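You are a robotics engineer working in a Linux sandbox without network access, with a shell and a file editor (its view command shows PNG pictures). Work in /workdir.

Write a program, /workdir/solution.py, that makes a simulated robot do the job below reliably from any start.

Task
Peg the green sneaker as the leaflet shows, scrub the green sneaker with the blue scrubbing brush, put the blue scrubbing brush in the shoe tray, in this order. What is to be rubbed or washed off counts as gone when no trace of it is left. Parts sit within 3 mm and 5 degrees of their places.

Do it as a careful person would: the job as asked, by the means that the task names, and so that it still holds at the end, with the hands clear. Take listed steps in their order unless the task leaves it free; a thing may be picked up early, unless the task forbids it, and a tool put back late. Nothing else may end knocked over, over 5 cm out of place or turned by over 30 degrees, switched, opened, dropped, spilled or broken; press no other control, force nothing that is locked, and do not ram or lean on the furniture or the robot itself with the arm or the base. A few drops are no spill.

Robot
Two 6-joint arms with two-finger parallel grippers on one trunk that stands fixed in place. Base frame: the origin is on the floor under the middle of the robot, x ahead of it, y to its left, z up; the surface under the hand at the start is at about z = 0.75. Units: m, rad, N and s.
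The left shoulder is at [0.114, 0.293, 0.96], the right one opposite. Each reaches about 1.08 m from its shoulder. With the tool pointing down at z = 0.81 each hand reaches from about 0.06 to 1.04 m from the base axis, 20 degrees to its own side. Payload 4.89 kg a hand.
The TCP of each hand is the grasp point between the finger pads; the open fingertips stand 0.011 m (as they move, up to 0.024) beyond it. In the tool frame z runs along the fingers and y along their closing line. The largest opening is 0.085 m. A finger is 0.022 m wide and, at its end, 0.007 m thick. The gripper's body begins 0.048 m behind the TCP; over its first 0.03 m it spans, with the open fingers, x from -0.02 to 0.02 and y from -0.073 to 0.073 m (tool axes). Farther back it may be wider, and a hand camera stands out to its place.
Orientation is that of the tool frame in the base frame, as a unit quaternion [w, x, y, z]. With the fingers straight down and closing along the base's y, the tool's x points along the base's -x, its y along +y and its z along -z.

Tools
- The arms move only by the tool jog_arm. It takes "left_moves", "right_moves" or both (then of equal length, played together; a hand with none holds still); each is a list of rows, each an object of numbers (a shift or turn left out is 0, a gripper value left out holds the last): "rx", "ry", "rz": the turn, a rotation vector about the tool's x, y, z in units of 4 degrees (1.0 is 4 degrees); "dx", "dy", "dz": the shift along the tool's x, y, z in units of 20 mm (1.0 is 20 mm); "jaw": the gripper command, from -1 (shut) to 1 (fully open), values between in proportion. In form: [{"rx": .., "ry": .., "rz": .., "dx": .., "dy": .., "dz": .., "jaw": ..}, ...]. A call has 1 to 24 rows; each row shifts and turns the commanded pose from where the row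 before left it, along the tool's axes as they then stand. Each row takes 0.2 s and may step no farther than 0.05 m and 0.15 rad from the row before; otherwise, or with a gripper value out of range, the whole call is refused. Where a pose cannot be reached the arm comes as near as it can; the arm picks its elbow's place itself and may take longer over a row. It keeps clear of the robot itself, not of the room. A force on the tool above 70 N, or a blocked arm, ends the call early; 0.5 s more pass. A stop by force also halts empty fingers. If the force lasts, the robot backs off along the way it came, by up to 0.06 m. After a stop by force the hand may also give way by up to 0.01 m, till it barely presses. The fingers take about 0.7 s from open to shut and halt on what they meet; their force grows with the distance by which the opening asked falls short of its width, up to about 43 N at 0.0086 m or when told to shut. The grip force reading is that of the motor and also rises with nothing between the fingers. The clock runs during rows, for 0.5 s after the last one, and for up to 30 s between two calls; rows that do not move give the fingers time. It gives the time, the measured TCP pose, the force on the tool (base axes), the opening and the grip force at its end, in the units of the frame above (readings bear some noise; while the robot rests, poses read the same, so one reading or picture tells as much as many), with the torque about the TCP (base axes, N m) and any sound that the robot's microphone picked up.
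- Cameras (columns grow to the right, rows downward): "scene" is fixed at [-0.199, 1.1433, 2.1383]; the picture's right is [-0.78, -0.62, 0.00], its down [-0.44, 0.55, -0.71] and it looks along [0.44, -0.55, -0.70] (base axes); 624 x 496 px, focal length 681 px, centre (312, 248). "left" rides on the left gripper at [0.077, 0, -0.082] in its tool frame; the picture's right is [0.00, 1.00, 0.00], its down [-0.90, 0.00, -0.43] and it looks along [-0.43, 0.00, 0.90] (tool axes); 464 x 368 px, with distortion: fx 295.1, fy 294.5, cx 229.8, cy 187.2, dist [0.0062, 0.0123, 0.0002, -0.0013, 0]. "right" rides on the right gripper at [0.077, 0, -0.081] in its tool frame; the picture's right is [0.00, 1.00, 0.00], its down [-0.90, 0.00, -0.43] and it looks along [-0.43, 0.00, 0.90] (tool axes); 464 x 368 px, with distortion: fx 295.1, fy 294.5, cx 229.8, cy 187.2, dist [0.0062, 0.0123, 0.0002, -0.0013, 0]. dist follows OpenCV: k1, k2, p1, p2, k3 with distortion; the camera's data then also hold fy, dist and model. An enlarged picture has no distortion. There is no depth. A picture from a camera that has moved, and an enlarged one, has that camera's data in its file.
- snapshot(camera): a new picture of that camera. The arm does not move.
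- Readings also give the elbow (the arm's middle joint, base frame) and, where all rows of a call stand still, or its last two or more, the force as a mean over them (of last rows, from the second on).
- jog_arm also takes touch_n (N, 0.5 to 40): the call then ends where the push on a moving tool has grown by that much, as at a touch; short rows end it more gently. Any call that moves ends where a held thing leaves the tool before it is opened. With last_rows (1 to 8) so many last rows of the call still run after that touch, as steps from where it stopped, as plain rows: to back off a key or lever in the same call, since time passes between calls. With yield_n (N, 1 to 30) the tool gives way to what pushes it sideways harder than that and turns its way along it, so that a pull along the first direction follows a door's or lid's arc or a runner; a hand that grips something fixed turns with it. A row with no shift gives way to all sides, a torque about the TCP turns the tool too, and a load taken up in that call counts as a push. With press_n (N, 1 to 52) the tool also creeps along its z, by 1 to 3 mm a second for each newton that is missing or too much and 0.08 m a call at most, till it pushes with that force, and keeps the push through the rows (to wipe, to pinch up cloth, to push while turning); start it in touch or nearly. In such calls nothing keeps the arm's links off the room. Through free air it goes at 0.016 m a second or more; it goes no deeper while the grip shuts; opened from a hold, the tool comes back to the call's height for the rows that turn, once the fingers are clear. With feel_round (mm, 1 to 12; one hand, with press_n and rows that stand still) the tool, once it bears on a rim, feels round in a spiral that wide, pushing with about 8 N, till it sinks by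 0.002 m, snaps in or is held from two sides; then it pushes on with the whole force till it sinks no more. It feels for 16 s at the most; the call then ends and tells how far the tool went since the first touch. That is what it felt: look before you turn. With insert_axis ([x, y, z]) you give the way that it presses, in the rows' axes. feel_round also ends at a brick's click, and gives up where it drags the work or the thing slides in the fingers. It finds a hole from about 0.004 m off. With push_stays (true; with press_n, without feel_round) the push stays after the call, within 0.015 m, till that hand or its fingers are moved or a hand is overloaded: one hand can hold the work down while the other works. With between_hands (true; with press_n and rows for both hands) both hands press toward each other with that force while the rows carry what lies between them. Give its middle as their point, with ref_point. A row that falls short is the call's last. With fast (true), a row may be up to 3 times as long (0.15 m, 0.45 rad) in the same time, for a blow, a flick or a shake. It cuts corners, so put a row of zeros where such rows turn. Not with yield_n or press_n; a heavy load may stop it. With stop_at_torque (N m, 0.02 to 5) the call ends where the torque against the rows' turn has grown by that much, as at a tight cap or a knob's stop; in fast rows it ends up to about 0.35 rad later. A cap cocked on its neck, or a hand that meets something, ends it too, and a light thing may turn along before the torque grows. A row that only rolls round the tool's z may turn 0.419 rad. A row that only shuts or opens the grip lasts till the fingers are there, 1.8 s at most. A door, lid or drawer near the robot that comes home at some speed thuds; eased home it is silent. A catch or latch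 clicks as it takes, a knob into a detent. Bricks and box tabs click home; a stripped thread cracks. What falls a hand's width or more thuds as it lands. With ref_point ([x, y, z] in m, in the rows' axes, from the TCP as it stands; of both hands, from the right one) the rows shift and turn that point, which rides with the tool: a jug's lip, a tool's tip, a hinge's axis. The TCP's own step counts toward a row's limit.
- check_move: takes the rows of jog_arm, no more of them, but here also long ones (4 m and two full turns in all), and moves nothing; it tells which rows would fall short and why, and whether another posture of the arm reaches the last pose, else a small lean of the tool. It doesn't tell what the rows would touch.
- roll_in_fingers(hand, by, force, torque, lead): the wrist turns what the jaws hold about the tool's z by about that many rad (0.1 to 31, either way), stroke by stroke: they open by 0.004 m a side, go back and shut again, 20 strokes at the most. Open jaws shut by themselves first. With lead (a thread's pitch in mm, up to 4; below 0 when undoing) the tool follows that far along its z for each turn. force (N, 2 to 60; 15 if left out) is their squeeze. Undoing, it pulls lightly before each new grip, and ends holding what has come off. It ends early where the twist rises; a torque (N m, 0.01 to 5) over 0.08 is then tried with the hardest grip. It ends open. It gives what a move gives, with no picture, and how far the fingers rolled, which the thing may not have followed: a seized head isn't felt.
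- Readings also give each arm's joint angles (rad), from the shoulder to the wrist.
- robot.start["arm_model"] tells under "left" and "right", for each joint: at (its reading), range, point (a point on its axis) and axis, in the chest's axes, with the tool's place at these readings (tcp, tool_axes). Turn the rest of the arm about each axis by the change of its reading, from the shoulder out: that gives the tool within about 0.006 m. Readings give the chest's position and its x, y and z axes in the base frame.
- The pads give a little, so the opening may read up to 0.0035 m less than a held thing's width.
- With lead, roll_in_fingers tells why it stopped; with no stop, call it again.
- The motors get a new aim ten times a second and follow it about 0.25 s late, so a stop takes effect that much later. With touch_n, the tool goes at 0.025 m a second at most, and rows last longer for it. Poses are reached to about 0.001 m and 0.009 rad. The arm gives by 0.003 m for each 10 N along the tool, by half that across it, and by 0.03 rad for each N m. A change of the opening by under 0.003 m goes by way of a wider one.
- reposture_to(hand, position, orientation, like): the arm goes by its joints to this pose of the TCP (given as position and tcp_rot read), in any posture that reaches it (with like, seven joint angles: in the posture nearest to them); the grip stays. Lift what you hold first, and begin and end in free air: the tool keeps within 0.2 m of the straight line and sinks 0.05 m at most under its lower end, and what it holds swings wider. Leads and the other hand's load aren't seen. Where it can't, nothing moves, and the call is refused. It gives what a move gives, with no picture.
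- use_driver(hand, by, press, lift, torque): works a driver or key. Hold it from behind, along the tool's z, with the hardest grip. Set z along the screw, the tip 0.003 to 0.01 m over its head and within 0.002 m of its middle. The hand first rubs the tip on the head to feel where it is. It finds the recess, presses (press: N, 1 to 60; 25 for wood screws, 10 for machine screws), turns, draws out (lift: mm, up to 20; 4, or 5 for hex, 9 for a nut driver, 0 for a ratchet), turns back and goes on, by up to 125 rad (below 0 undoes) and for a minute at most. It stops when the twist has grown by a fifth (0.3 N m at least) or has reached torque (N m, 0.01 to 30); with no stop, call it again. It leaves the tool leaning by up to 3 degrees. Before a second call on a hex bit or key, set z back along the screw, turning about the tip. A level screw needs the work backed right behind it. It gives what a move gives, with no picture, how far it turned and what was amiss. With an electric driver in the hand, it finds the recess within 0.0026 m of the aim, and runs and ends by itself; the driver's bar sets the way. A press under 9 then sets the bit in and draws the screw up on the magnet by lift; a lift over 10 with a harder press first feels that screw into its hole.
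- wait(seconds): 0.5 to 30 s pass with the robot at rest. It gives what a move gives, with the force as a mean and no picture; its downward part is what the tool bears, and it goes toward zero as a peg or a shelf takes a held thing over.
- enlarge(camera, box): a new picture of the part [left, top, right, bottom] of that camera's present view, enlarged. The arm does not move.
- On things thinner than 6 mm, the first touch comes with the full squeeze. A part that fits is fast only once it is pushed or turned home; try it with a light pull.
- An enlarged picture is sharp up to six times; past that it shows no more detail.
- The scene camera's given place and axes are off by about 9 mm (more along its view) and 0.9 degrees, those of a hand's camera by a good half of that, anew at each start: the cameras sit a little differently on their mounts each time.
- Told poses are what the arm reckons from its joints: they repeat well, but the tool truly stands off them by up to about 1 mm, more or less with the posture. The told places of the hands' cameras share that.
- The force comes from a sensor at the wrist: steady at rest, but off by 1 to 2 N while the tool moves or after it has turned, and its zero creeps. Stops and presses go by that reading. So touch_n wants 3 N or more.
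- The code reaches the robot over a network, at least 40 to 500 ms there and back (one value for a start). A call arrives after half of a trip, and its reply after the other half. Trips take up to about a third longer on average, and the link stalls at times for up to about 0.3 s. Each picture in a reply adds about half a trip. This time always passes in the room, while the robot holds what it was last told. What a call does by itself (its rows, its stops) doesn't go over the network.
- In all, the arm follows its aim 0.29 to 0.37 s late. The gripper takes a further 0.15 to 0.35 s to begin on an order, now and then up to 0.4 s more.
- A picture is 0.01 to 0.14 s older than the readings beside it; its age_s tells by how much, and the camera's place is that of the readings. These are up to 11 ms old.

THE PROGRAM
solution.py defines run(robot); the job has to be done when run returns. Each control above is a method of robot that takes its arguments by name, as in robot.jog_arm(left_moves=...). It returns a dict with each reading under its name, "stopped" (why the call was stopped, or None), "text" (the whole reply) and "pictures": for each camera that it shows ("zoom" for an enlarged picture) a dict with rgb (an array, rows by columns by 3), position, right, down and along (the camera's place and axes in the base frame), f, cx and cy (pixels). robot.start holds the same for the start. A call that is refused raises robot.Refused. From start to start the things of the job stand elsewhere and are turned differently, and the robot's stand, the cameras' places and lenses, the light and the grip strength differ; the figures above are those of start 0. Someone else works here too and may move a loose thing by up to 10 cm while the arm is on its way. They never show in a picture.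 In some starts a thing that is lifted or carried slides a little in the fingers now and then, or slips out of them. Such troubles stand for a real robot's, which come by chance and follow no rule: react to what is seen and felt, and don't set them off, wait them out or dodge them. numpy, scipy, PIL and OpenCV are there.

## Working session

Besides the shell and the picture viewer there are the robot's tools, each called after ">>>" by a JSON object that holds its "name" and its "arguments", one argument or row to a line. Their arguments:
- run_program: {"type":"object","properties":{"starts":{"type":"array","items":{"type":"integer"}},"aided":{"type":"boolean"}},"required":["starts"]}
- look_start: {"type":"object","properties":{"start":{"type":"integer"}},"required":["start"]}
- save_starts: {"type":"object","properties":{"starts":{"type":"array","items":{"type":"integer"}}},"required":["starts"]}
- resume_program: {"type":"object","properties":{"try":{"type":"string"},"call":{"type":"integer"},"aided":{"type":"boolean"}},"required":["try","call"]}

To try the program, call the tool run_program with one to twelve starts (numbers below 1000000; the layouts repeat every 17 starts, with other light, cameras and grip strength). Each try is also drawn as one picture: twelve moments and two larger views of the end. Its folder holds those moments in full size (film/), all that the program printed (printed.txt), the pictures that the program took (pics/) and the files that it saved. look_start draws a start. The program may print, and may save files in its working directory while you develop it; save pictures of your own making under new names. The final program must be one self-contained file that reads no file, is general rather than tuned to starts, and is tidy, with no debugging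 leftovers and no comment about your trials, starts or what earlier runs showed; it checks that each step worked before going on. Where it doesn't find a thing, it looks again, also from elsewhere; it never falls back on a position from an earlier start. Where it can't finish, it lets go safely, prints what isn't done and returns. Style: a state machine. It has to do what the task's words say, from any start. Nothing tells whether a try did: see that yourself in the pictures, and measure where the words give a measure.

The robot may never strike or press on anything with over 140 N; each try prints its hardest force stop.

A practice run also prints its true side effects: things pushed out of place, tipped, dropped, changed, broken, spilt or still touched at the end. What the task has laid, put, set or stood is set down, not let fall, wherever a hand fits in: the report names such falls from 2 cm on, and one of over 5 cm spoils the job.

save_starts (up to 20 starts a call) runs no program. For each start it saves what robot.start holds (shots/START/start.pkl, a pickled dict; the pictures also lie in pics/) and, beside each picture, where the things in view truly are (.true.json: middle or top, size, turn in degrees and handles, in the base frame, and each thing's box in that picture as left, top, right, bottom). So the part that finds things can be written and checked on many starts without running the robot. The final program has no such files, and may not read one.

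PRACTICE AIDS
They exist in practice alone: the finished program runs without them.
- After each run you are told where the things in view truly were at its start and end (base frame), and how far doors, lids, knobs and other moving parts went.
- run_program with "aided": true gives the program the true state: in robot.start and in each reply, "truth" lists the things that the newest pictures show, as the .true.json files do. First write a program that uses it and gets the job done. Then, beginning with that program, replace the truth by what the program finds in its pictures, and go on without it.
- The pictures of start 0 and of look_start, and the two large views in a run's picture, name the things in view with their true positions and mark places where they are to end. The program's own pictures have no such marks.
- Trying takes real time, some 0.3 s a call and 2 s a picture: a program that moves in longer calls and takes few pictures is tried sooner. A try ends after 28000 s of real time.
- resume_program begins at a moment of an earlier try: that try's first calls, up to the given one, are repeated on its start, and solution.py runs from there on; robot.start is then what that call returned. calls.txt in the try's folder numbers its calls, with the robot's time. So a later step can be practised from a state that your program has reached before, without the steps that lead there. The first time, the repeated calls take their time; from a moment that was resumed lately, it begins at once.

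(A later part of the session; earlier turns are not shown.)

```bash
cd /workdir/dev; sed -n 270,370p src/e_job.py; cat hook.py; cat build.py
```

```text
        bar, *self.spares = sorted(bars, key=lambda pose: pose[0, 3])
        pegs = [(inv(bar) @ peg)[:2, 3] for peg in detect(view, PEG, bar, 130, 6)]
        beside = sorted((peg for peg in pegs if abs(peg[0]) < 100 and abs(peg[1]) < 72), key=norm)
        offset = np.eye(4)
        if beside:
            along, away = beside[0][0], -np.sign(beside[0][1])
            offset = shift(along - np.copysign(32.5, along), 2.5 * away, 11)
        bar = self.hover_over(hand, BAR, bar, lambda pose: facing(pose @ offset @ BAR_GRIP), 75, 40)
        bar = level(bar, BAR.base)
        hand.take(facing(bar @ offset @ BAR_GRIP), 40, 26, 33, short=2.5)
        self.grip, self.taken, self.bar = inv(bar) @ hand.aim, len(self.filled) + 1, RACK_AREA
        if beside:
            hand.move(bar @ shift(0, 40 * away, 4) @ self.grip, step=8)
            hand.touch(shift(z=-5) @ hand.aim)
            hand.release(44)
            self.taken = len(self.filled)
            return "take_bar"
        self.grip = BAR_GRIP
        hand.move(shift(z=20) @ hand.aim, step=10)
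        return "set_bar"

    def set_bar(self):
        hand, place = self.left, self.cradle @ self.place
        hand.travel(place @ shift(4, 0, 43) @ self.grip, 822, step=30)
        self.in_hand(BAR, (10, 1, 4, 1, 6, 1), (0, -8, 8), (0, 6))
        self.seat(place @ self.grip, 12)
        hand.release(44)
        return "check_bars"

    def retrieve_bar(self):
        """Lay a fallen bar on the cradle's floor, unless it is back in the rack; tip it if it is on its edge."""
        hand, rest = self.left, self.cradle @ BAR_REST
        shape, bar, _ = self.find_fallen((BAR, BAR_ON_EDGE), 330)
        if shape is BAR and bar[2, 3] < TABLE + 7 and (inv(self.cradle) @ bar)[1, 3] > 140:
            self.bar, self.taken = bar, len(self.filled)
            return "take_bar"
        bar = facing(unrolled(bar, 9 if shape is BAR else 15) @ down()) @ inv(down())
        grips = [(bar @ shift(x) @ BAR_GRIP, 46) for x in (0, -22, 22, -44, 44)]
        self.take_fallen(*self.best_grip(grips, self.obstacles(BAR_BODY)), 15, 37)
        self.grip, on_edge = inv(bar) @ hand.aim, hand.gap < 24
        hand.set_down(rest @ self.grip, 860)
        if on_edge:
            hand.open(44)
            hand.move(at_height(hand.aim, TABLE + 50), step=10)
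            hand.touch(hand.aim @ shift(y=-34), 10)
            hand.move(shift(z=30) @ hand.aim, step=15)
        self.bar, self.taken = rest, len(self.filled)
        return "take_bar"

    # -------- states: the sneaker

    def check_sneaker(self):
        """See whether the sneaker lies on the bars as the leaflet shows."""
        on_bars, expected = apart(self.sneaker, self.cradle) < 60, inv(self.cradle) @ self.sneaker
        self.whereabouts.append(self.sneaker)
        self.sneaker, view = self.find_sneaker(on_bars)
        if on_bars:
            self.follow_cradle(view)
        seen = inv(self.cradle) @ self.sneaker
        leeway = min(1.2 + 0.2 * self.visits["lay_sneaker"], 2.2) if self.lanes else 2.6
        if close_to(seen, SNEAKER_PLACE, leeway, 1.2 * leeway):
            return "check_pegs"
        if on_bars and apart(seen, expected) < 6:
            self.allowance = (self.allowance - (seen - expected)[:2, 3]) / 2
        return "take_sneaker"

    def retrieve_sneaker(self):
        self.filled = []
        _, self.sneaker, _ = self.find_fallen((SNEAKER,), 400)
        return "take_sneaker"

    def take_sneaker(self):
        """Grip the forefoot, the only part that fits between the fingers."""
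        hand = self.left
        seen = self.hover_over(hand, SNEAKER, self.sneaker, lambda pose: pose @ SNEAKER_GRIP, 110, OPEN)
        if apart(seen, self.sneaker) > 4:
            self.sneaker = seen
        hand.take(self.sneaker @ SNEAKER_GRIP, 60, 62, 80, short=8)
        self.grip = SNEAKER_HELD
        return "lay_sneaker"

    def lay_sneaker(self):
        """Swing the sneaker in line with the cradle, bring it in clear of the fence, and set it down."""
        hand, place = self.left, self.cradle @ SNEAKER_PLACE @ shift(*self.allowance)
        way = [shift(z=12) @ self.sneaker]
        if not close_to(self.sneaker, place, 10, 5):
            swing = heading_of(place @ self.grip) - heading_of(hand.aim)
            way += [level(self.sneaker, TABLE + 85) @ turn(z=np.copysign(angle, swing))
                    for angle in range(0, int(abs(swing)) + 1, 100)]
            if not close_to(self.sneaker, place, 80, 30):
                way.append(place @ shift(-150, 14, 66))
            way += [place @ shift(0, 12, 60), place @ shift(0, 4, 20)]
        for self.sneaker in way:
            hand.move(self.sneaker @ self.grip, step=22 if self.sneaker[2, 3] > TABLE + 60 else 9)
            self.in_hand(SNEAKER, (2.5, 1.5, 4, 2, 12, 3), in_view=0.07)
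        self.sneaker = place
        hand.move(place @ shift(z=10) @ self.grip, step=8)
        if hand.touch(shift(z=-8) @ place @ self.grip, 7) > 16:
            raise Setback("the sneaker met something over the bars")
        hand.release(OPEN, 60)
        return "check_sneaker"


# ======== development hook ========
import pickle, time, sys, traceback
_ZOOM=False
_LOG=open('log.txt','w',buffering=1); _S=dict(n=0,t=0,pic=0,truth=[]); _NAMES=('rest bar','holding peg','green sneaker','blue scrubbing brush','scrubbing cradle','shoe tray')
np.set_printoptions(precision=1,suppress=True,linewidth=200)
def _log(*a): print('%4d %6.1f'%(_S['n'],_S['t']),*a,file=_LOG)
def _pp(P): return '(%.1f %.1f %.1f | yaw %.1f tilt %.1f)'%(*P[:3,3],yaw_of(P),tilt_of(P))
def _sn(shape):
    for k,v in globals().items():
        if isinstance(v,Shape) and v.lines is shape.lines and v.bodies is shape.bodies: return k
    return '?'
class _Robot:
    def __init__(s,r): s._r=r; s.start=r.start; s.Refused=r.Refused
    def __getattr__(s,name):
        f=getattr(s._r,name)
        def call(**kw):
            key=next((k for k in kw if k.endswith('_moves')),None)
            if name=='jog_arm' and _S.get('drop') is not None and len(kw)==1 and getattr(_S['job'],key[:-6]).holding and 'dx' in kw[key][0]:
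                if _S['drop']<len(kw[key]):
                    H=getattr(_S['job'],key[:-6]); k=_S['drop']; _S['drop']=None; rows=[dict(x) for x in kw[key][:k+4]]; rows[k]['jaw']=min(1,2*(H.gap+16)/85-1)
                    _log('FORCED DROP'); call(**{key:rows}); return call(**{key:[{'jaw':-1.0}]})
                _S['drop']-=len(kw[key])
            r=f(**kw); _S['n']+=1; _S['t']=r.get('t',_S['t'])
            if name in('jog_arm','wait'):
                h='left' if 'left_moves' in kw else 'right'; rows=kw.get(h+'_moves',[]); o={k:(np.round(v,2).tolist() if isinstance(v,list) else v) for k,v in kw.items() if 'moves' not in k}
                known={'stopped','text','t','pictures','truth','chest position','chest axes'}
                extra={k:v for k,v in r.items() if k not in known and not k.startswith(('left','right'))}
                _log('   jog',h[0],len(rows),o or '',rows[0].get('jaw','') if rows else '',np.array(r[h+'_position'])*1000,'F',r[h+'_contact_force'],'M',r[h+'_moment'],'gap',r[h+'_finger_gap'],r[h+'_grip_force'],(r['stopped'] or '')[11:].replace('hand): the force on the tool changed by as much as was asked','touch')[:70].split('; the comm')[0],{k:str(v)[:60] for k,v in extra.items() if 'row' not in str(v)} or '')
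                if 'out of reach' in r['text']: i=r['text'].index('out of reach'); _log('   REACH',r['text'][max(0,i-80):i+260].replace('\n',' | '),r[h+'_joint angles'],r[h+'_elbow'])
            elif name=='check_move': _log('   check',r['text'][:60])
            else:
                t=r.get('truth',[]); t=t.get('things',t) if isinstance(t,dict) else t; _S['truth']=[x for x in t if x['name'] in _NAMES and 'centre' in x]
                p=dict(list(r['pictures'].values())[0]); p['rgb']=cv2.imencode('.png',p['rgb'])[1]; _S['last']=p
                if name=='enlarge': pickle.dump(dict(pic=p,truth=_S['truth'],corr=_S['corr'],mount=_S['mount'],gap=_S['gap']),open('z%04d.pkl'%_S['n'],'wb'))
                _log('  ',name,'; '.join('%s %s %s/%s'%(x['name'].split()[-1],[round(1000*c) for c in x['centre']],x.get('yaw'),x.get('tilt')) for x in _S['truth']))
            return r
        return call
_look=Hand.look
def _look2(s,*a,**k):
    v=_look(s,*a,**k); _S.update(corr=s.correction,mount=s.mount,gap=s.gap)
    pickle.dump(dict(pic=_S['last'],truth=_S['truth'],corr=s.correction,mount=s.mount,gap=s.gap,side=s.side),open('v%04d.pkl'%_S['n'],'wb'))
    return v
Hand.look=_look2
_fit=fit; _S['quiet']=0
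def fit(views,shape,start,*a,**k):
    p,q=_fit(views,shape,start,*a,**k)
    _S.setdefault('fits',[]).append((_S['n'],_sn(shape),start,p,q))
    if not _S['quiet'] or q>=0.5 and _S['quiet']==1: _log('     fit',_sn(shape),_pp(p),'q %.2f'%q,'d',untwist(inv(start)@p))
    return p,q
_da=detect_askew
def detect_askew(*a,**k):
    _S['quiet']=2; t=time.process_time(); r=_da(*a,**k); _S['quiet']=0; _log('     askew',len(r),'%.1fs'%(time.process_time()-t)); return r
_detect=detect
def detect(*a,**k):
    _S['quiet']=1; r=_detect(*a,**k); _S['quiet']=0; _log('     detect',_sn(a[1]),len(r)); return r
_ih=Job.in_hand
def _ih2(s,shape,*a,**k):
    _S['quiet']=2; n=len(_S.setdefault('fits',[])); g0=s.grip
    try: res=_ih(s,shape,*a,**k)
    finally: _S['quiet']=0; q=max([f[4] for f in _S['fits'][n:]]+[0])
    _log('     in_hand',_sn(shape),_pp(s.left.pose@inv(s.grip)),'q %.2f of %d'%(q,len(_S['fits'])-n),'slid',untwist(g0@inv(s.grip)))
    return res
Job.in_hand=_ih2
_sl=suds_left
def suds_left(views,sn):
    r=_sl(views,sn); _log('     SUDS',{k:round(float(v),3) for k,v in r.items()},_pp(sn),'in cradle',untwist(inv(_S['job'].cradle)@sn)); return r
_bu=bristles_up
def bristles_up(*a):
    r=_bu(*a); _log('     bristles_up',r); return r
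def _wrap(name):
    f=getattr(Job,name)
    def g(s):
        d={k:v for k,v in s.__dict__.items() if k not in('left','right','robot','troubles') and not callable(v)}
        for h in('left','right'): d[h]={k:v for k,v in getattr(s,h).__dict__.items() if k!='robot'}
        d['lanes']=[tuple(l) for l in d['lanes']]
        pickle.dump((name,d),open('state%04d.pkl'%_S['n'],'wb')); _log('STATE',name)
        pickle.dump(_S.get('fits',[]),open('fits.pkl','wb'))
        _S['job']=s; _S['drop']=None; _S['state']=name
        for st,vis,lo,hi in _DROPS:
            if st==name and s.visits[name]==vis: _S['drop']=int(_S['rng'].integers(lo,hi))
        try: return f(s)
        except Setback as e: _log('SETBACK',e); raise
    setattr(Job,name,g)
for _n in _STATES: _wrap(_n)
def _final(job):
    H=job.left; sn=job.sneaker; _log('FINAL LOOK')
    for x,roll in((-80,12),(0,0),(85,-12)):
        T=sn@shift(x,-15,88); H.travel(H.viewpoint(T,215,yaw_of(sn)+90,-14,roll),within=np.inf); H.look_closely(T)
    H.park()
def run(robot):
    r=_Robot(robot); _S['rng']=np.random.default_rng(int(robot.start['pictures']['left']['rgb'].sum())+_SEED if robot.start.get('pictures') else _SEED)
    if _RESUME:
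        _S['n'],(name,d)=min(((c,pickle.loads(bytes.fromhex(b))) for c,b in _RESUME),key=lambda e:sum(norm(e[1][1][h]['pose'][:3,3]-1000*np.array(robot.start[h+'_position'])) for h in('left','right')) if len(_RESUME)>1 and 'left_position' in robot.start else norm(e[1][1]['left']['pose']@e[1][1]['left']['mount']-camera_pose(robot.start['pictures']['left'])) if len(_RESUME)>1 else 0)
        job=Job.__new__(Job)
        for h in('left','right'):
            H=Hand.__new__(Hand); H.__dict__.update(d.pop(h)); H.robot=r; H.__dict__.setdefault('first_pose',H.home); H.home=dict(left=LEFT_HOME,right=RIGHT_HOME)[h]; d[h]=H
        r0=type('R',(),{})(); job.__dict__.update(d); 
        job.visits[name]-=1; job.troubles=(Setback,r.Refused)
        for k,v in _DEFAULTS.items(): job.__dict__.setdefault(k,v)
        job.survey=lambda: _JUMP or name
    else: job=Job(r)
    for k in _STOP: setattr(job,k,lambda:'done')
    try:
        job.run()
        if _ZOOM and not job.undone: _final(job)
    except Exception: _log(traceback.format_exc()); raise
    finally: pickle.dump(_S.get('fits',[]),open('fits.pkl','wb')); _log('END')
"""build.py [final] [resume=run:call] [stop=state,..] [jump=state]"""
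import sys,glob,re
src=''.join(open(f).read() for f in sorted(glob.glob('/workdir/dev/src/*.py')))
A=dict((a.split('=')+[''])[:2] for a in sys.argv[1:])
if 'final' not in A:
    if 'extra' in A: src+='\n'+open(A['extra']).read()
    job=src[src.index('    # -------- states'):]
    states=[n for n in re.findall(r'    def (\w+)\(self\):',job) if re.search(r'"%s"'%n,src)]
    blob,call='',0
    if 'resume' in A:
        blob=[(int(x.split(':')[1]),open('/workdir/runs/%s/state%04d.pkl'%(x.split(':')[0],int(x.split(':')[1])),'rb').read().hex()) for x in A['resume'].split(',')]
    src+='\n_STATES=%r\n_RESUME=%r\n_CALL=%r\n_STOP=%r\n_JUMP=%r\n_DEFAULTS=%s\n'%(states,blob,call,[s for s in A.get('stop','').split(',') if s],A.get('jump'),A.get('defaults','{}'))+'_DROPS=%r\n_SEED=%s\n'%([(x.split(':')[0],*map(int,x.split(':')[1:])) for x in A.get('drops','').split(',') if x],A.get('seed',0))+open('/workdir/dev/hook.py').read()
    print(states)
open('/workdir/solution.py','w').write(src); compile(src,'solution.py','exec'); print(len(src.splitlines()),'lines')
```

```bash
cd /workdir/dev; ls ../runs | tail -25; for r in ../runs/054*; do echo == $r; done; cat st lg
```

```text
047_start115
047_start116
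048_start113
049_start113
050_start100
051_start111
052_start116
053_start117
053_start118
053_start119
053_start120
053_start121
053_start122
053_start123
053_start124
053_start125
053_start126
054_start127
054_start128
054_start129
054_start130
054_start131
054_start132
054_start133
054_start134
== ../runs/054_start127
== ../runs/054_start128
== ../runs/054_start129
== ../runs/054_start130
== ../runs/054_start131
== ../runs/054_start132
== ../runs/054_start133
== ../runs/054_start134
#!/bin/bash
# st RUN : states in one line
awk '/STATE/{printf "%s:%s ", $1,$4} /SETBACK|FORCED/{$2="";printf "[%s] ", $0} END{print "t="$2}' /workdir/runs/$1/log.txt
#!/bin/bash
# lg RUN [from-call] [to-call] : compact log
awk -v a=${2:-0} -v b=${3:-99999} '$1>=a && $1<=b' /workdir/runs/$1/log.txt | grep -v "snapshot\|enlarge\|detect\|   check" | awk '!(/ fit / && /q 0\.[0-4]/ && 0)' | sed 's/  */ /g; s/, /,/g' | cut -c1-${W:-190}
```

```bash
cd /workdir/dev; for s in 127 129 130 131 134; do echo "== $s"; ./st 054_start$s | fold -w 220; done
```

```text
== 127
0:survey 17:check_bars 19:take_bar 28:set_bar 37:check_bars 39:take_bar [48  SETBACK the left hand lost what it held] 51:check_bars 53:retrieve_bar 57:take_bar 66:set_bar 74:check_bars 76:check_sneaker 78:take_sneaker 84
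:lay_sneaker 98:check_sneaker 100:check_pegs 102:take_peg 114:set_peg [115  FORCED DROP] [117  SETBACK the left hand lost what it held] 120:check_pegs 122:retrieve_peg 135:set_peg 146:check_pegs 148:take_peg 160:set_peg 
[160  FORCED DROP] [162  SETBACK the left hand lost what it held] 165:check_pegs 167:retrieve_peg 186:retrieve_peg 192:stand_peg [196  SETBACK the thing is no longer where it was seen] 199:retrieve_peg 216:retrieve_peg 2
22:stand_peg 240:take_peg 253:set_peg 264:check_pegs 266:take_peg 278:set_peg 289:check_pegs 291:take_brush 301:hand_over [302  FORCED DROP] [304  SETBACK the right hand lost what it held] 306:retrieve_brush [320  SETBAC
K the right hand shut to 0 mm, not on the thing] 323:retrieve_brush 335:hand_over 348:scrub [360  FORCED DROP] [362  SETBACK the left hand lost what it held] 365:retrieve_brush [382  SETBACK what has fallen wasn't seen] 
384:retrieve_brush [401  SETBACK stopped in row 13 (left hand): the force on the tool passed its limit at 70 N (the readings are from after the stop); the commanded pose is now the measured one] 404:retrieve_brush [419  
SETBACK stopped in row 13 (left hand): the force on the tool passed its limit at 70 N (the readings are from after the stop); the commanded pose is now the measured one] 422:retrieve_brush [439  SETBACK something is in t
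he left hand's way] 443:retrieve_brush [462  SETBACK what has fallen wasn't seen] 464:retrieve_brush [480  SETBACK stopped in row 3 (left hand): the force on the tool passed its limit at 75 N (the readings are from after
 the stop); the commanded pose is now the measured one] t=869.0
== 129
0:survey 17:check_bars 19:take_bar 28:set_bar 36:check_bars 38:take_bar 50:take_bar 59:set_bar 67:check_bars 69:check_sneaker 71:take_sneaker 77:lay_sneaker 91:check_sneaker 93:check_pegs 95:take_peg 108:set_peg [109  FO
RCED DROP] [111  SETBACK the left hand lost what it held] 114:check_pegs 116:retrieve_peg 129:set_peg 140:check_pegs 142:take_peg 154:set_peg [155  FORCED DROP] [157  SETBACK the left hand lost what it held] 160:check_pe
gs 162:retrieve_peg 176:set_peg 187:check_pegs 189:take_peg 201:set_peg 212:check_pegs 214:take_brush 224:hand_over [225  FORCED DROP] [227  SETBACK the right hand lost what it held] 230:retrieve_brush [243  SETBACK what
 has fallen wasn't seen] 245:retrieve_brush [260  SETBACK the right hand shut to 0 mm, not on the thing] 263:retrieve_brush [276  SETBACK the right hand shut to 0 mm, not on the thing] 279:retrieve_brush [292  SETBACK th
e right hand shut to 0 mm, not on the thing] 295:retrieve_brush [308  SETBACK the right hand shut to 0 mm, not on the thing] 311:retrieve_brush [324  SETBACK the right hand shut to 0 mm, not on the thing] 327:retrieve_br
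ush [340  SETBACK the right hand shut to 0 mm, not on the thing] t=562.8
== 130
0:survey 17:check_bars 19:take_bar 28:set_bar [31  SETBACK the left hand lost what it held] 34:check_bars 36:retrieve_bar 50:take_bar 59:set_bar 67:check_bars 69:take_bar 81:take_bar 90:set_bar 98:check_bars 100:check_sn
eaker 102:take_sneaker 108:lay_sneaker 126:check_sneaker 128:check_pegs 130:take_peg 142:set_peg [142  FORCED DROP] [144  SETBACK the left hand lost what it held] 147:check_pegs 149:retrieve_peg 166:retrieve_peg 172:stan
d_peg [176  SETBACK the thing is no longer where it was seen] 179:retrieve_peg 196:retrieve_peg 202:stand_peg 220:take_peg 233:set_peg 244:check_pegs 246:take_peg 258:set_peg [258  FORCED DROP] [260  SETBACK the left han
d lost what it held] 263:check_pegs 265:retrieve_peg 284:retrieve_peg 290:stand_peg 308:take_peg 321:set_peg 332:check_pegs 334:take_peg 346:set_peg 357:check_pegs 359:take_brush 369:hand_over [369  FORCED DROP] [371  SE
TBACK the right hand lost what it held] 374:retrieve_brush [387  SETBACK the right hand shut to 0 mm, not on the thing] 390:retrieve_brush [403  SETBACK the right hand shut to 0 mm, not on the thing] 406:retrieve_brush 4
18:hand_over 431:scrub [441  FORCED DROP] [443  SETBACK the left hand lost what it held] 446:retrieve_brush [462  SETBACK something is in the left hand's way] 466:retrieve_brush [481  SETBACK what has fallen wasn't seen]
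 483:retrieve_brush [500  SETBACK something is in the left hand's way] 504:retrieve_brush [519  SETBACK what has fallen wasn't seen] 521:retrieve_brush [537  SETBACK something is in the left hand's way] t=975.1
== 131
0:survey 19:check_bars 21:take_bar 30:set_bar 38:check_bars 40:take_bar 52:take_bar 61:set_bar 69:check_bars 71:check_sneaker 73:take_sneaker 79:lay_sneaker 93:check_sneaker 95:check_pegs 97:take_peg 109:set_peg [110  FO
RCED DROP] [112  SETBACK the left hand lost what it held] 115:check_pegs 117:retrieve_peg 135:retrieve_peg 141:stand_peg 159:take_peg 172:set_peg 183:check_pegs 185:take_peg 197:set_peg [197  FORCED DROP] [199  SETBACK t
he left hand lost what it held] 202:check_pegs 204:retrieve_peg 223:retrieve_peg 229:stand_peg [237  SETBACK the left hand shut to 0 mm, not on the thing] 240:retrieve_peg 257:retrieve_peg 263:stand_peg 282:take_peg 295:
set_peg 306:check_pegs 308:take_peg 320:set_peg 331:check_pegs 333:take_brush 343:hand_over [344  FORCED DROP] [346  SETBACK the right hand lost what it held] 349:retrieve_brush [362  SETBACK the right hand shut to 0 mm,
 not on the thing] 365:retrieve_brush [378  SETBACK the right hand shut to 0 mm, not on the thing] 381:retrieve_brush [394  SETBACK the right hand shut to 0 mm, not on the thing] 397:retrieve_brush [410  SETBACK the righ
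t hand shut to 0 mm, not on the thing] 413:retrieve_brush [426  SETBACK the right hand shut to 0 mm, not on the thing] 429:retrieve_brush [442  SETBACK the right hand shut to 0 mm, not on the thing] 445:retrieve_brush [4
58  SETBACK the right hand shut to 0 mm, not on the thing] t=794.4
== 134
0:survey 17:check_bars 19:take_bar 28:set_bar 36:check_bars 38:take_bar [45  SETBACK the left hand met something on its way down] 48:check_bars 50:take_bar [57  SETBACK the left hand met something on its way down] 60:che
ck_bars 62:take_bar [69  SETBACK the left hand met something on its way down] 72:check_bars 74:take_bar 86:take_bar 95:set_bar 104:check_bars 106:check_sneaker 108:take_sneaker 114:lay_sneaker 128:check_sneaker 130:check
_pegs 132:take_peg 144:set_peg [145  FORCED DROP] [147  SETBACK the left hand lost what it held] 150:check_pegs 152:retrieve_peg 165:set_peg 176:check_pegs 178:take_peg 190:set_peg [191  FORCED DROP] [193  SETBACK the le
ft hand lost what it held] 196:check_pegs 198:retrieve_peg 211:set_peg 222:check_pegs 224:take_peg 236:set_peg 248:check_pegs 250:take_brush 260:hand_over [260  FORCED DROP] [262  SETBACK the right hand lost what it held
] 265:retrieve_brush 278:hand_over 291:scrub [300  FORCED DROP] [302  SETBACK the left hand lost what it held] 305:retrieve_brush [319  SETBACK something is in the left hand's way] 323:retrieve_brush [338  SETBACK what h
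as fallen wasn't seen] 340:retrieve_brush [354  SETBACK something is in the left hand's way] 358:retrieve_brush [372  SETBACK something is in the left hand's way] 376:retrieve_brush [390  SETBACK something is in the left
 hand's way] 394:retrieve_brush [408  SETBACK something is in the left hand's way] 412:retrieve_brush [426  SETBACK something is in the left hand's way] t=826.0
```

```bash
cd /workdir/dev; cat src/c_vision.py; sed -n 1,144p src/b_shapes.py | grep -n "BRUSH" 
```

```text
# ---------------------------------------------------------------- seeing

ASKEW = (30, 30, 15, 20, 15, 15)   # the slack of a fit to a thing that has fallen


def camera_pose(picture):
    axes = np.column_stack([picture[key] for key in ("right", "down", "along")])
    return frame(Rotation.from_matrix(axes).as_matrix(), 1000 * np.asarray(picture["position"]))


def finger_outlines(gap):
    """Convex bodies in the tool frame that cover the fingers and their links."""
    half = gap / 2
    tip = np.interp(gap, (0, 45, 85), (24, 21, 10))
    finger = np.r_[box((-12, 12), (half - 1, half + 9), (tip,)),
                   box((-14, 14), (half - 1, half + 20), (tip - 42,))]
    links = np.r_[box((-16, 16), (half - 1, half + 34), (tip - 42,)), box((-21, 21), (0, 70), (-55,))]
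    return [body * (1, side, 1) for body in (finger, links) for side in (1, -1)]


class View:
    """One picture of a hand camera, with what the fingers hide marked as unseen."""

    def __init__(self, picture, correction, mount, gap):
        self.told = camera_pose(picture)
        self.pose = self.told @ correction
        self.tool = self.told @ inv(mount)
        self.rgb = picture["rgb"]
        self.matrix = np.array([[picture["f"], 0, picture["cx"] - 0.5],
                                [0, picture.get("fy", picture["f"]), picture["cy"] - 0.5], [0, 0, 1]])
        self.dist = np.asarray(picture.get("dist", np.zeros(5)), float)
        self.free = np.full(self.rgb.shape[:2], 255, np.uint8)
        for body in finger_outlines(gap):
            pixels = self.project(apply(self.tool, body))
            cv2.fillConvexPoly(self.free, cv2.convexHull(pixels.astype(np.int32)), 0)
        self.image = cv2.GaussianBlur(np.sqrt(self.rgb.astype(np.float32) / 255), (0, 0), 0.7)
        self.image[self.free == 0] = np.nan

    def depth(self, points):
        return np.maximum((points - self.pose[:3, 3]) @ self.pose[:3, 2], 5.0)

    def project(self, points):
        flat = (points - self.pose[:3, 3]) @ self.pose[:3, :2] / self.depth(points)[..., None]
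        x, y = flat[..., 0], flat[..., 1]
        k1, k2, p1, p2 = self.dist[:4]
        r = np.minimum(x * x + y * y, 1.5)
        gain = 1 + k1 * r + k2 * r * r
        flat = np.stack([x * gain + 2 * p1 * x * y + p2 * (r + 2 * x * x),
                         y * gain + 2 * p2 * x * y + p1 * (r + 2 * y * y)], -1)
        return flat * np.diag(self.matrix)[:2] + self.matrix[:2, 2]

    def sample(self, pixels):
        """Colours at a 2-D array of pixels; NaN where nothing is seen."""
        return cv2.remap(self.image, pixels.astype(np.float32), None, cv2.INTER_LINEAR,
                         borderValue=(np.nan,) * 3)

    def colours(self, pose, points):
        return self.sample(self.project(apply(pose, points))[None])[0]


def calibrate(views):
    """The camera's true pose on its mount, from the features that pairs of views share."""
    sift = cv2.SIFT_create(contrastThreshold=0.015, enable_precise_upscale=True)
    rays, marks = [], []
    for view in views:
        grey = cv2.createCLAHE(2.0, (4, 4)).apply(cv2.cvtColor(view.rgb, cv2.COLOR_RGB2GRAY))
        keys, mark = sift.detectAndCompute(grey, cv2.erode(view.free, np.ones((15, 15))))
        flat = cv2.undistortPoints(np.array([[key.pt] for key in keys]), view.matrix, view.dist)
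        rays.append(np.c_[flat[:, 0], np.ones(len(keys))])
        marks.append(np.sqrt(mark / mark.sum(1, keepdims=True)))
    pairs = []
    for i, j in itertools.combinations(range(len(views)), 2):
        gap = np.sqrt(np.maximum(2 - 2 * marks[i] @ marks[j].T, 0))
        best, (first, second) = gap.argmin(1), np.sort(gap, 1)[:, :2].T
        good = np.flatnonzero((first < 0.8 * second) & (gap.argmin(0)[best] == np.arange(len(best))))
        pairs += [np.r_[i, j, rays[i][k], rays[j][best[k]]] for k in good]
    pairs = np.array(pairs)
    told = np.array([view.told for view in views])

    def misses(step, pairs):
        """By how many pixels each pair of rays fails to meet, and how far off it does."""
        one, two = (told @ twist(step))[pairs[:, :2].astype(int).T]
        a = np.einsum("nij,nj->ni", one[:, :3, :3], pairs[:, 2:5] / norm(pairs[:, 2:5], axis=1)[:, None])
        b = np.einsum("nij,nj->ni", two[:, :3, :3], pairs[:, 5:8] / norm(pairs[:, 5:8], axis=1)[:, None])
        base, normal = two[:, :3, 3] - one[:, :3, 3], np.cross(a, b)
        spread = np.hypot(norm(np.cross(base, a), axis=1), norm(np.cross(base, b), axis=1))
        reach = (np.cross(base, b) * normal).sum(1) / ((normal ** 2).sum(1) + 1e-12)
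        return views[0].matrix[0, 0] * (base * normal).sum(1) / (spread + 1e-9), reach

    step = np.zeros(6)
    for limit, scale in ((15, 3), (4, 1), (1.5, 0.4)):
        miss, reach = misses(step, pairs)
        kept = pairs[(abs(miss) < limit) & (reach > 150) & (reach < 650)]
        _, group, size = np.unique(kept[:, :2] @ (100, 1), return_inverse=True, return_counts=True)
        weight = np.sqrt(np.minimum(1, 60 / size[group]))
        step = least_squares(
            lambda s: np.r_[weight * np.arcsinh(misses(s, kept)[0] / scale), s / (8, 8, 8, 1, 1, 1)], step).x
    return twist(step), len(kept)


def edge_samples(view, shape, pose):
    """Points on the shape's edges, the picture's directions across them, and their tints."""
    paths = [(resample(line, shape.step), tint) for line, tint in shape.lines]
    for body, tint in shape.bodies:
        hull = cv2.convexHull(view.project(apply(pose, body)).astype(np.float32),
                              clockwise=True, returnPoints=False)[:, 0]
        paths.append((resample(body[np.r_[hull, hull[0]]], shape.step), tint))
    points = np.concatenate([(path[1:] + path[:-1]) / 2 for path, _ in paths])
    along = np.concatenate([np.diff(view.project(apply(pose, path)), axis=0) for path, _ in paths])
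    tints = np.concatenate([np.tile(tint, (len(path) - 1, 1)) for path, tint in paths])
    return points, along[:, ::-1] * (1, -1) / (norm(along, axis=1)[:, None] + 1e-9), tints


def find_edges(view, shape, pose, reach):
    """For each sample in view: its point, normal, edge pixel, edge strength and pixels per mm."""
    points, normals, tints = edge_samples(view, shape, pose)
    pixels = view.project(apply(pose, points))
    scale = view.matrix[0, 0] / view.depth(apply(pose, points))
    span = np.maximum(reach * scale, 2.0)[:, None]
    width = np.maximum(0.7 * scale, 1.5)[:, None]
    offsets = span * np.linspace(-1, 1, 41)
    before, after = (view.sample(pixels[:, None] + (offsets + side)[..., None] * normals[:, None])
                     for side in (-width, width))
    rise = np.einsum("nmc,nc->nm", after - before, tints)
    seen = np.isfinite(rise[:, 20])
    rise = np.fmax(rise, 0)
    near = (rise * np.exp(-0.7 * (offsets / span) ** 2)).argmax(1)
    peak = np.where(abs(np.arange(41) - near[:, None]) <= 1.5 * width / span * 20, rise, 0)
    strength = peak.max(1)
    peak = np.maximum(peak - 0.75 * strength[:, None], 0) + 1e-12
    found = pixels + normals * ((peak * offsets).sum(1) / peak.sum(1))[:, None]
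    return [column[seen] for column in (points, normals, found, strength, scale)]


def fit(views, shape, start, slack=None, reach=6.0, in_view=0.4, pivot=shift()):
    """Refine a pose on the edges. Returns it and the share of edges that bear it out."""
    def moved(step):
        return start @ pivot @ twist(step) @ inv(pivot)

    def errors(step, edges):
        pose = moved(step)
        return np.concatenate([((view.project(apply(pose, points)) - found) * normals).sum(1)
                               / np.maximum(0.5 * scale, 0.7)
                               for view, (points, normals, found, _, scale) in zip(views, edges)])

    step = np.zeros(6)
    for span in np.geomspace(reach, 2.0, 8):
        edges = [find_edges(view, shape, moved(step), span) for view in views]
        strength = np.concatenate([edge[3] for edge in edges])
        if len(strength) < 12:
            return start, 0.0
        for _ in range(3):
            error = errors(step, edges)
            slope = np.column_stack([errors(step + nudge, edges) - error for nudge in 0.01 * np.eye(6)]) / 0.01
            weight = np.clip(2 * strength - 0.3, 0, 1) / (1 + (error / (0.5 * span)) ** 2) ** 2
            prior = 4 / np.square(slack or shape.slack)
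            step = step - np.linalg.solve(slope.T @ (weight[:, None] * slope) + np.diag(prior),
                                          slope.T @ (weight * error) + prior * step)
    pose = moved(step)
    total = sum(len(edge_samples(view, shape, pose)[0]) for view in views)
    borne = (strength > 0.25) & (abs(errors(step, edges)) < 2.0)
    return pose, borne.sum() / max(len(borne), in_view * total)


def search(view, shape, centre, span):
    """Rough poses, best first, at which the shape's probes respond within span of a place."""
    cell = shape.cell
    places = np.array([probe[:2] for probe in shape.probes], float)
    size = 2 * int(span / cell) + 1
    rim = int(norm(places[..., :2], axis=2).max() / cell) + 2
    axis = cell * (np.arange(size + 2 * rim) - size // 2 - rim)
    layers = {}

    def layer(place, tint):
        key = (round(place[2]), tint)
        if key not in layers:
            grid = np.stack(np.meshgrid(axis, axis, [place[2]], indexing="ij"), -1)[:, :, 0]
            layers[key] = view.sample(view.project(grid + (*centre[:2, 3], shape.base))) @ np.float32(tint)
        i, j = rim + np.round(place[:2] / cell).astype(int)
        return layers[key][i:i + size, j:j + size]

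    best, best_yaw = np.zeros((2, size, size), np.float32)
    for yaw in shape.yaws:
        score = sum(np.minimum(np.fmax(layer(inner, probe[2]) - layer(outer, probe[2]), 0), 0.7)
                    for (inner, outer), probe in zip(apply(turn(z=yaw), places), shape.probes))
        best_yaw[score > best] = yaw
        best = np.maximum(best, score)
    best = cv2.GaussianBlur(best, (0, 0), 0.7)
    around = cv2.dilate(best, np.ones((2 * int(8 / cell) + 1,) * 2))
    peaks = np.argwhere((best == around) & (best > 0.25 * len(places)))
    for i, j in sorted(peaks.tolist(), key=lambda peak: -best[tuple(peak)]):
        pose = shift(*centre[:2, 3] + axis[[rim + i, rim + j]], shape.base) @ turn(z=best_yaw[i, j])
        if is_plain(view, shape, pose):
            yield pose


def is_plain(view, shape, pose):
    """Whether the part of a thing that has no marks shows none."""
    if shape.plain is None:
        return True
    colours = view.colours(pose, shape.plain)
    colours = colours[np.isfinite(colours[:, 0])]
    return len(colours) > 10 and np.percentile(abs(colours - np.median(colours, 0)).max(1), 85) < 0.06


def detect(view, shape, centre, span, count=4):
    """The poses of all things of a shape that the view shows near a place, best first."""
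    found = []
    roughs = [level(centre, shape.base), *itertools.islice(search(view, shape, centre, span), count)]
    fits = [fit([view], shape, rough, reach=shape.cell + 5, in_view=0.8) for rough in roughs]
    for pose, share in sorted(fits, key=lambda entry: -entry[1]):
        if share >= shape.need and is_plain(view, shape, pose) and all(apart(pose, other) > 20 for other in found):
            found.append(pose)
    return found


def detect_askew(view, shapes, centre, span):
    """Shapes, rough poses and shares of things that may lie propped on others."""
    found = []
    for shape, lift in itertools.product(shapes, (0, 10, 20, 32)):
        for rough in itertools.islice(search(view, shape._replace(base=shape.base + lift), centre, span), 3):
            pose, share = fit([view], shape, rough, ASKEW, shape.cell + 6, 0.8)
            if is_plain(view, shape, pose):
                found.append((shape, pose, share))
    return found


def pin_contrast(views, peg):
    """How much the place of a lying peg's pin differs from what is beside it."""
    pin, beside = (box((41, 45, 49), y, (13,)) for y in ((-3, -1.5, 0, 1.5, 3), (-12, -10, 10, 12)))
    return np.nansum([abs(view.colours(peg, pin) - np.median(view.colours(peg, beside), 0)).mean()
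                      for view in views])


def bristles_up(views, brush):
    """Whether the brush's head shows white rather than the blue of its handle."""
    head, handle = (np.nanmedian([view.colours(brush, box(x, (-3, 0, 3), (12,))) @ BLUE for view in views])
                    for x in (range(-95, -62, 4), range(-20, 60, 10)))
    return head < 0.6 * handle


def suds_left(views, sneaker):
    """For each panel, how bluish it is at its worst, as a share of its limit; a glint shows in one view only."""
    def blueness(line):
        colours = np.array([view.colours(sneaker, resample(line, 0.5)) for view in views])
        blue = np.fmin.reduce(colours[..., 2] / colours[..., 1])
        return np.convolve(blue[np.isfinite(blue)], np.full(10, 0.1), "valid")

    return {name: (blueness(line).max() - np.median(blueness(bare))) / limit
            for name, (line, bare, limit) in PANELS.items()}


122:BRUSH_SIDE = np.array([(-117.5, 0, 8), (-113, 12, 8), (-99, 22, 7), (-79, 24.5, 5), (-60, 20.3, 4), (-45, 11.3, 5),
124:BRUSH_HEAD = -79.0
136:BRUSH_UP = brush_shape(BRUSH_SIDE, PALE_BLUE, 0.68)
137:BRUSH_DOWN = brush_shape(np.c_[BRUSH_SIDE[:, :2], (29, 28, 27, 25, 23) + (24,) * 7], (-6, 0, 6), 0.6)
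```

```bash
cd /workdir/dev; W=200 ./lg 054_start129 224 276; grep -A12 -i "at its end\|at the end" ../runs/054_start129/printed.txt | head -5; ls ../runs/054_start129 | grep -v pkl
```

```text
 224 352.2 jog r 1 -1.0 [ 611.7 -489.4 775.1] F [0.2,0.0,0.2] M [-0.01,0.08,-0.01] gap 0.022 41.1 
 224 352.2 STATE hand_over
 225 353.6 jog r 3 [ 611.6 -489.5 814.8] F [0.6,0.0,-1.2] M [-0.03,0.11,-0.04] gap 0.022 40.9 
 225 353.6 FORCED DROP
 226 355.5 jog r 6 [ 612.3 -478.8 949.6] F [0.0,0.0,0.2] M [0.01,0.02,-0.03] gap 0.0376 0.1 {'heard': 'thud'}
 227 357.1 jog r 1 -1.0 [ 612.3 -478.9 949.5] F [-0.1,-0.1,0.1] M [0.01,0.02,-0.03] gap 0.0 32.9 
 227 357.1 SETBACK the right hand lost what it held
 228 358.0 jog r 1 [ 612.3 -478.9 949.5] F [0.3,-0.1,0.0] M [0.01,0.08,-0.03] gap 0.0 32.9 
 229 359.0 jog l 1 [ 720.1 346.5 1067.2] F [2.5,-3.6,-3.6] M [0.46,0.41,-0.03] gap 0.0304 0.1 
 230 360.3 jog r 3 [ 612.4 -479. 989.6] F [0.0,-0.1,-0.5] M [0.01,0.03,-0.03] gap 0.0 33.2 
 230 360.3 STATE retrieve_brush
 231 363.1 jog r 10 [ 430.1 -560.4 1079. ] F [0.1,1.5,4.0] M [-0.27,0.08,0.07] gap 0.0 32.6 
 232 366.6 jog l 19 [ 659.6 -163.1 1059.8] F [2.8,-3.4,-3.3] M [0.42,0.46,-0.04] gap 0.0304 0.0 
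 232 366.6 REACH 01,0.0,0.065,1.101,1.52,0.595] | left_elbow: [0.37,0.202,1.1521] | left hand out of reach,approached as far as the arm can: row 12 (row 12: joint 3 at its end (1 is at the shoulder); 
 233 366.6 askew 24 1.5s
 234 369.2 jog l 8 [ 653.9 -171.3 1061.1] F [2.9,-3.6,-3.7] M [0.43,0.48,-0.03] gap 0.0304 0.0 
 234 369.2 REACH ,0.0,0.037,1.094,1.522,0.59] | left_elbow: [0.3692,0.1959,1.148] | left hand out of reach,approached as far as the arm can: row 1 (row 1: joint 3 at its end (1 is at the shoulder); sh
 235 369.2 askew 24 1.6s
 236 371.9 jog l 10 [ 652.4 -174.9 1060.3] F [3.1,-3.5,-3.6] M [0.44,0.49,-0.02] gap 0.0304 0.0 
 236 371.9 REACH 0.0,0.021,1.091,1.522,0.595] | left_elbow: [0.369,0.1939,1.1439] | left hand out of reach,approached as far as the arm can: row 1 (row 1: joint 3 at its end (1 is at the shoulder); sh
 237 371.9 askew 3 1.0s
 238 374.1 jog l 5 [ 647.8 -184.6 1059.2] F [3.2,-3.7,-4.0] M [0.46,0.52,-0.01] gap 0.0304 0.0 
 238 374.1 REACH 0.0,0.019,1.103,1.522,0.609] | left_elbow: [0.3671,0.1902,1.143] | left hand out of reach,approached as far as the arm can: row 1 (row 1: joint 3 at its end (1 is at the shoulder); sh
 239 374.1 askew 24 1.6s
 240 376.7 jog l 7 [ 647.1 -188. 1059.5] F [3.1,-3.4,-3.9] M [0.4,0.49,-0.04] gap 0.0304 0.2 
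 240 376.7 REACH 0.0,0.033,1.119,1.524,0.613] | left_elbow: [0.3651,0.189,1.1449] | left hand out of reach,approached as far as the arm can: row 1 (row 1: joint 3 at its end (1 is at the shoulder); sh
 241 376.7 askew 24 1.6s
 242 379.4 jog l 8 [ 641.7 -195.4 1057.2] F [3.1,-3.8,-4.0] M [0.47,0.48,-0.02] gap 0.0304 0.1 
 242 379.4 REACH ,0.0,0.019,1.119,1.524,0.623] | left_elbow: [0.364,0.185,1.1419] | left hand out of reach,approached as far as the arm can: row 1 (row 1: joint 3 at its end (1 is at the shoulder); sh
 243 379.4 askew 14 1.3s
 243 379.4 SETBACK what has fallen wasn't seen
 244 381.9 jog r 1 [ 430.3 -560.2 1079.1] F [0.1,1.5,4.0] M [-0.28,0.07,0.08] gap 0.0 32.9 
 245 382.8 jog l 1 [ 641.7 -195.2 1057.3] F [3.0,-3.6,-3.7] M [0.45,0.46,0.0] gap 0.0304 0.1 
 245 382.8 STATE retrieve_brush
 246 383.8 jog r 1 [ 430.3 -560.2 1079.1] F [-0.2,1.4,4.0] M [-0.27,0.04,0.09] gap 0.0 32.7 
 247 384.7 jog l 7 [ 640.9 -198.4 1057.2] F [3.1,-3.5,-3.6] M [0.42,0.49,-0.02] gap 0.0304 0.2 
 247 384.7 REACH 0.0,0.019,1.124,1.522,0.627] | left_elbow: [0.363,0.1839,1.1409] | left hand out of reach,approached as far as the arm can: row 1 (row 1: joint 3 at its end (1 is at the shoulder); sh
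 248 384.7 askew 24 1.4s
 249 387.2 jog l 7 [ 637.5 -202.2 1058.1] F [3.8,-3.6,-3.8] M [0.45,0.6,-0.02] gap 0.0304 0.2 
 249 387.2 REACH ,0.0,0.021,1.126,1.522,0.627] | left_elbow: [0.362,0.182,1.1421] | left hand out of reach,approached as far as the arm can: row 1 (row 1: joint 3 at its end (1 is at the shoulder); sh
 250 387.2 askew 24 1.3s
 251 389.8 jog l 14 [ 635.8 -215.6 1055.2] F [3.2,-3.5,-4.2] M [0.4,0.51,-0.01] gap 0.0304 0.0 
 251 389.8 REACH 0.0,0.019,1.157,1.513,0.513] | left_elbow: [0.3599,0.178,1.1389] | left hand out of reach,approached as far as the arm can: row 2 (row 2: joint 3 at its end (1 is at the shoulder); sh
 252 389.8 fit BRUSH_UP (605.9 -495.6 763.4 | yaw -103.0 tilt 13.3) q 0.82 d [ 1.7 -0.6 4.6 3.8 -4.7 -0.9]
 252 389.8 fit BRUSH_UP (606.3 -495.8 761.4 | yaw -102.6 tilt 11.5) q 0.81 d [ 1.2 -0.9 5. 2.8 -4.1 -0.9]
 252 389.8 fit BRUSH_UP (604.0 -483.6 786.0 | yaw -102.9 tilt 24.8) q 0.83 d [-3. 1. 10.1 5.7 0.5 -0.4]
 252 389.8 fit BRUSH_DOWN (607.4 -484.8 765.3 | yaw -102.3 tilt 14.6) q 0.79 d [ 3.6 -0.1 -5.6 0.4 -1.5 0. ]
 252 389.8 fit BRUSH_DOWN (607.0 -486.7 760.9 | yaw -102.0 tilt 12.1) q 0.78 d [-1.4 1. 5.2 7.1 0.1 -1.1]
 252 389.8 fit BRUSH_DOWN (607.0 -486.4 762.2 | yaw -102.1 tilt 12.8) q 0.78 d [ 0. 1.4 0.2 5.6 0.2 -0.7]
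 252 389.8 bristles_up True
 253 393.9 jog l 13 [ 520. 329.9 1079.5] F [3.7,-3.9,-3.4] M [0.49,0.51,0.02] gap 0.0304 0.1 
 255 395.6 jog r 1 0.05882352941176472 [ 430.5 -560.2 1079.1] F [-0.4,1.9,4.1] M [-0.34,0.02,0.07] gap 0.0452 0.1 
 256 398.9 jog r 13 [ 593.2 -488.4 889.5] F [-0.1,-1.0,1.3] M [0.17,0.09,0.05] gap 0.0452 0.0 
 257 400.2 jog r 3 [ 593. -488.4 844.6] F [-0.1,-1.2,1.2] M [0.19,0.08,0.06] gap 0.0452 0.0 
 258 402.4 jog r 7 {'touch_n': 5} [ 592.8 -488.7 810.4] F [0.1,-0.5,0.1] M [0.06,0.03,0.02] gap 0.0452 0.0 
 259 404.6 jog r 1 -1.0 [ 592.7 -488.7 810.3] F [0.1,-0.2,0.0] M [0.01,0.02,0.01] gap 0.0 31.2 
 260 406.1 jog r 1 -0.17647058823529416 [ 592.7 -488.7 810.3] F [0.1,-0.2,-0.1] M [0.01,0.03,0.01] gap 0.0348 0.2 
 260 406.1 SETBACK the right hand shut to 0 mm,not on the thing
 261 407.0 jog r 1 [ 592.7 -488.7 810.3] F [0.2,-0.3,-0.1] M [0.02,0.04,0.01] gap 0.0348 0.1 
 262 408.0 jog l 1 [ 520. 329.7 1079.5] F [3.5,-3.9,-3.4] M [0.46,0.51,0.02] gap 0.0304 0.1 
 263 409.3 jog r 3 [ 592.9 -488.6 849.3] F [0.0,-0.1,-0.8] M [0.0,-0.01,0.0] gap 0.0348 0.0 
 263 409.3 STATE retrieve_brush
 264 412.9 jog r 14 [ 429.2 -559.8 1078.8] F [0.3,2.3,2.9] M [-0.37,0.09,0.09] gap 0.0348 0.0 
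 265 416.7 jog l 19 [ 592.6 -231.2 1062.8] F [2.7,-3.5,-4.0] M [0.44,0.41,-0.01] gap 0.0304 0.0 
 265 416.7 REACH 6,0.0,0.07,1.126,1.531,0.714] | left_elbow: [0.3409,0.167,1.154] | left hand out of reach,approached as far as the arm can: row 14 (row 14: joint 3 at its end (1 is at the shoulder); 
 266 416.7 askew 24 1.4s
 267 419.4 jog l 10 [ 590.3 -247.1 1060.3] F [3.8,-3.6,-4.1] M [0.43,0.57,0.0] gap 0.0304 0.0 
 267 419.4 REACH 0.0,0.024,1.145,1.536,0.602] | left_elbow: [0.341,0.1589,1.1432] | left hand out of reach,approached as far as the arm can: row 2 (row 2: joint 3 at its end (1 is at the shoulder); sh
 268 419.4 fit BRUSH_UP (608.0 -493.5 756.6 | yaw -101.3 tilt 10.3) q 0.86 d [ 2.9 1.2 -4.4 3.3 -1.7 -0.2]
 268 419.4 fit BRUSH_UP (607.8 -493.2 756.9 | yaw -101.2 tilt 9.6) q 0.86 d [ 1. 0.4 -1.8 1.6 -0.5 -0.1]
 268 419.4 fit BRUSH_UP (607.9 -493.5 756.5 | yaw -101.2 tilt 9.8) q 0.85 d [-0.1 -0. 0.4 1.4 0.2 -0.1]
 268 419.4 fit BRUSH_DOWN (607.9 -480.8 763.1 | yaw -100.3 tilt 17.0) q 0.82 d [-0.9 1. 2.7 3.6 0.4 -0.1]
 268 419.4 fit BRUSH_DOWN (607.8 -479.9 763.8 | yaw -100.1 tilt 17.2) q 0.82 d [ 1.2 1.3 -0. 3.7 -0.6 -0. ]
 268 419.4 fit BRUSH_DOWN (607.7 -479.3 764.5 | yaw -100.1 tilt 17.3) q 0.82 d [ 2.6 1.7 -2.3 3.9 -0.9 0.1]
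 268 419.4 fit BRUSH_DOWN (607.6 -478.5 765.4 | yaw -100.0 tilt 17.5) q 0.82 d [ 4.3 2.1 -5.7 4.2 -1. 0.2]
 268 419.4 fit BRUSH_UP (601.1 -477.7 792.6 | yaw -100.8 tilt 34.8) q 0.87 d [-4. 1.6 9. 8.9 2.5 -0.6]
 268 419.4 bristles_up True
 269 423.7 jog l 13 [ 520.6 330. 1079.4] F [3.1,-4.1,-3.9] M [0.53,0.47,0.01] gap 0.0304 0.1 
 271 425.2 jog r 1 0.05882352941176472 [ 429.1 -560. 1079.2] F [0.1,2.5,3.2] M [-0.44,0.05,0.09] gap 0.0449 0.0 
 272 428.5 jog r 13 [ 585. -485.5 892.4] F [1.1,0.7,0.4] M [-0.07,0.21,-0.06] gap 0.0449 0.0 
 273 429.9 jog r 3 [ 584.7 -485.9 848. ] F [0.6,0.2,0.1] M [-0.01,0.11,-0.03] gap 0.0449 0.0 
 274 432.2 jog r 8 {'touch_n': 5} [ 584.7 -486. 812.5] F [0.2,0.3,0.1] M [-0.04,0.02,0.0] gap 0.0449 0.1 
 275 434.4 jog r 1 -1.0 [ 584.7 -486. 812.6] F [0.2,-0.1,0.1] M [0.02,0.03,0.03] gap 0.0 30.6 
 276 436.0 jog r 1 -0.17647058823529416 [ 584.7 -486. 812.5] F [0.3,0.2,0.2] M [-0.02,0.06,-0.01] gap 0.0348 0.1 
 276 436.0 SETBACK the right hand shut to 0 mm,not on the thing
calls.txt
film
film.png
log.txt
pics
printed.txt
solution.py
```

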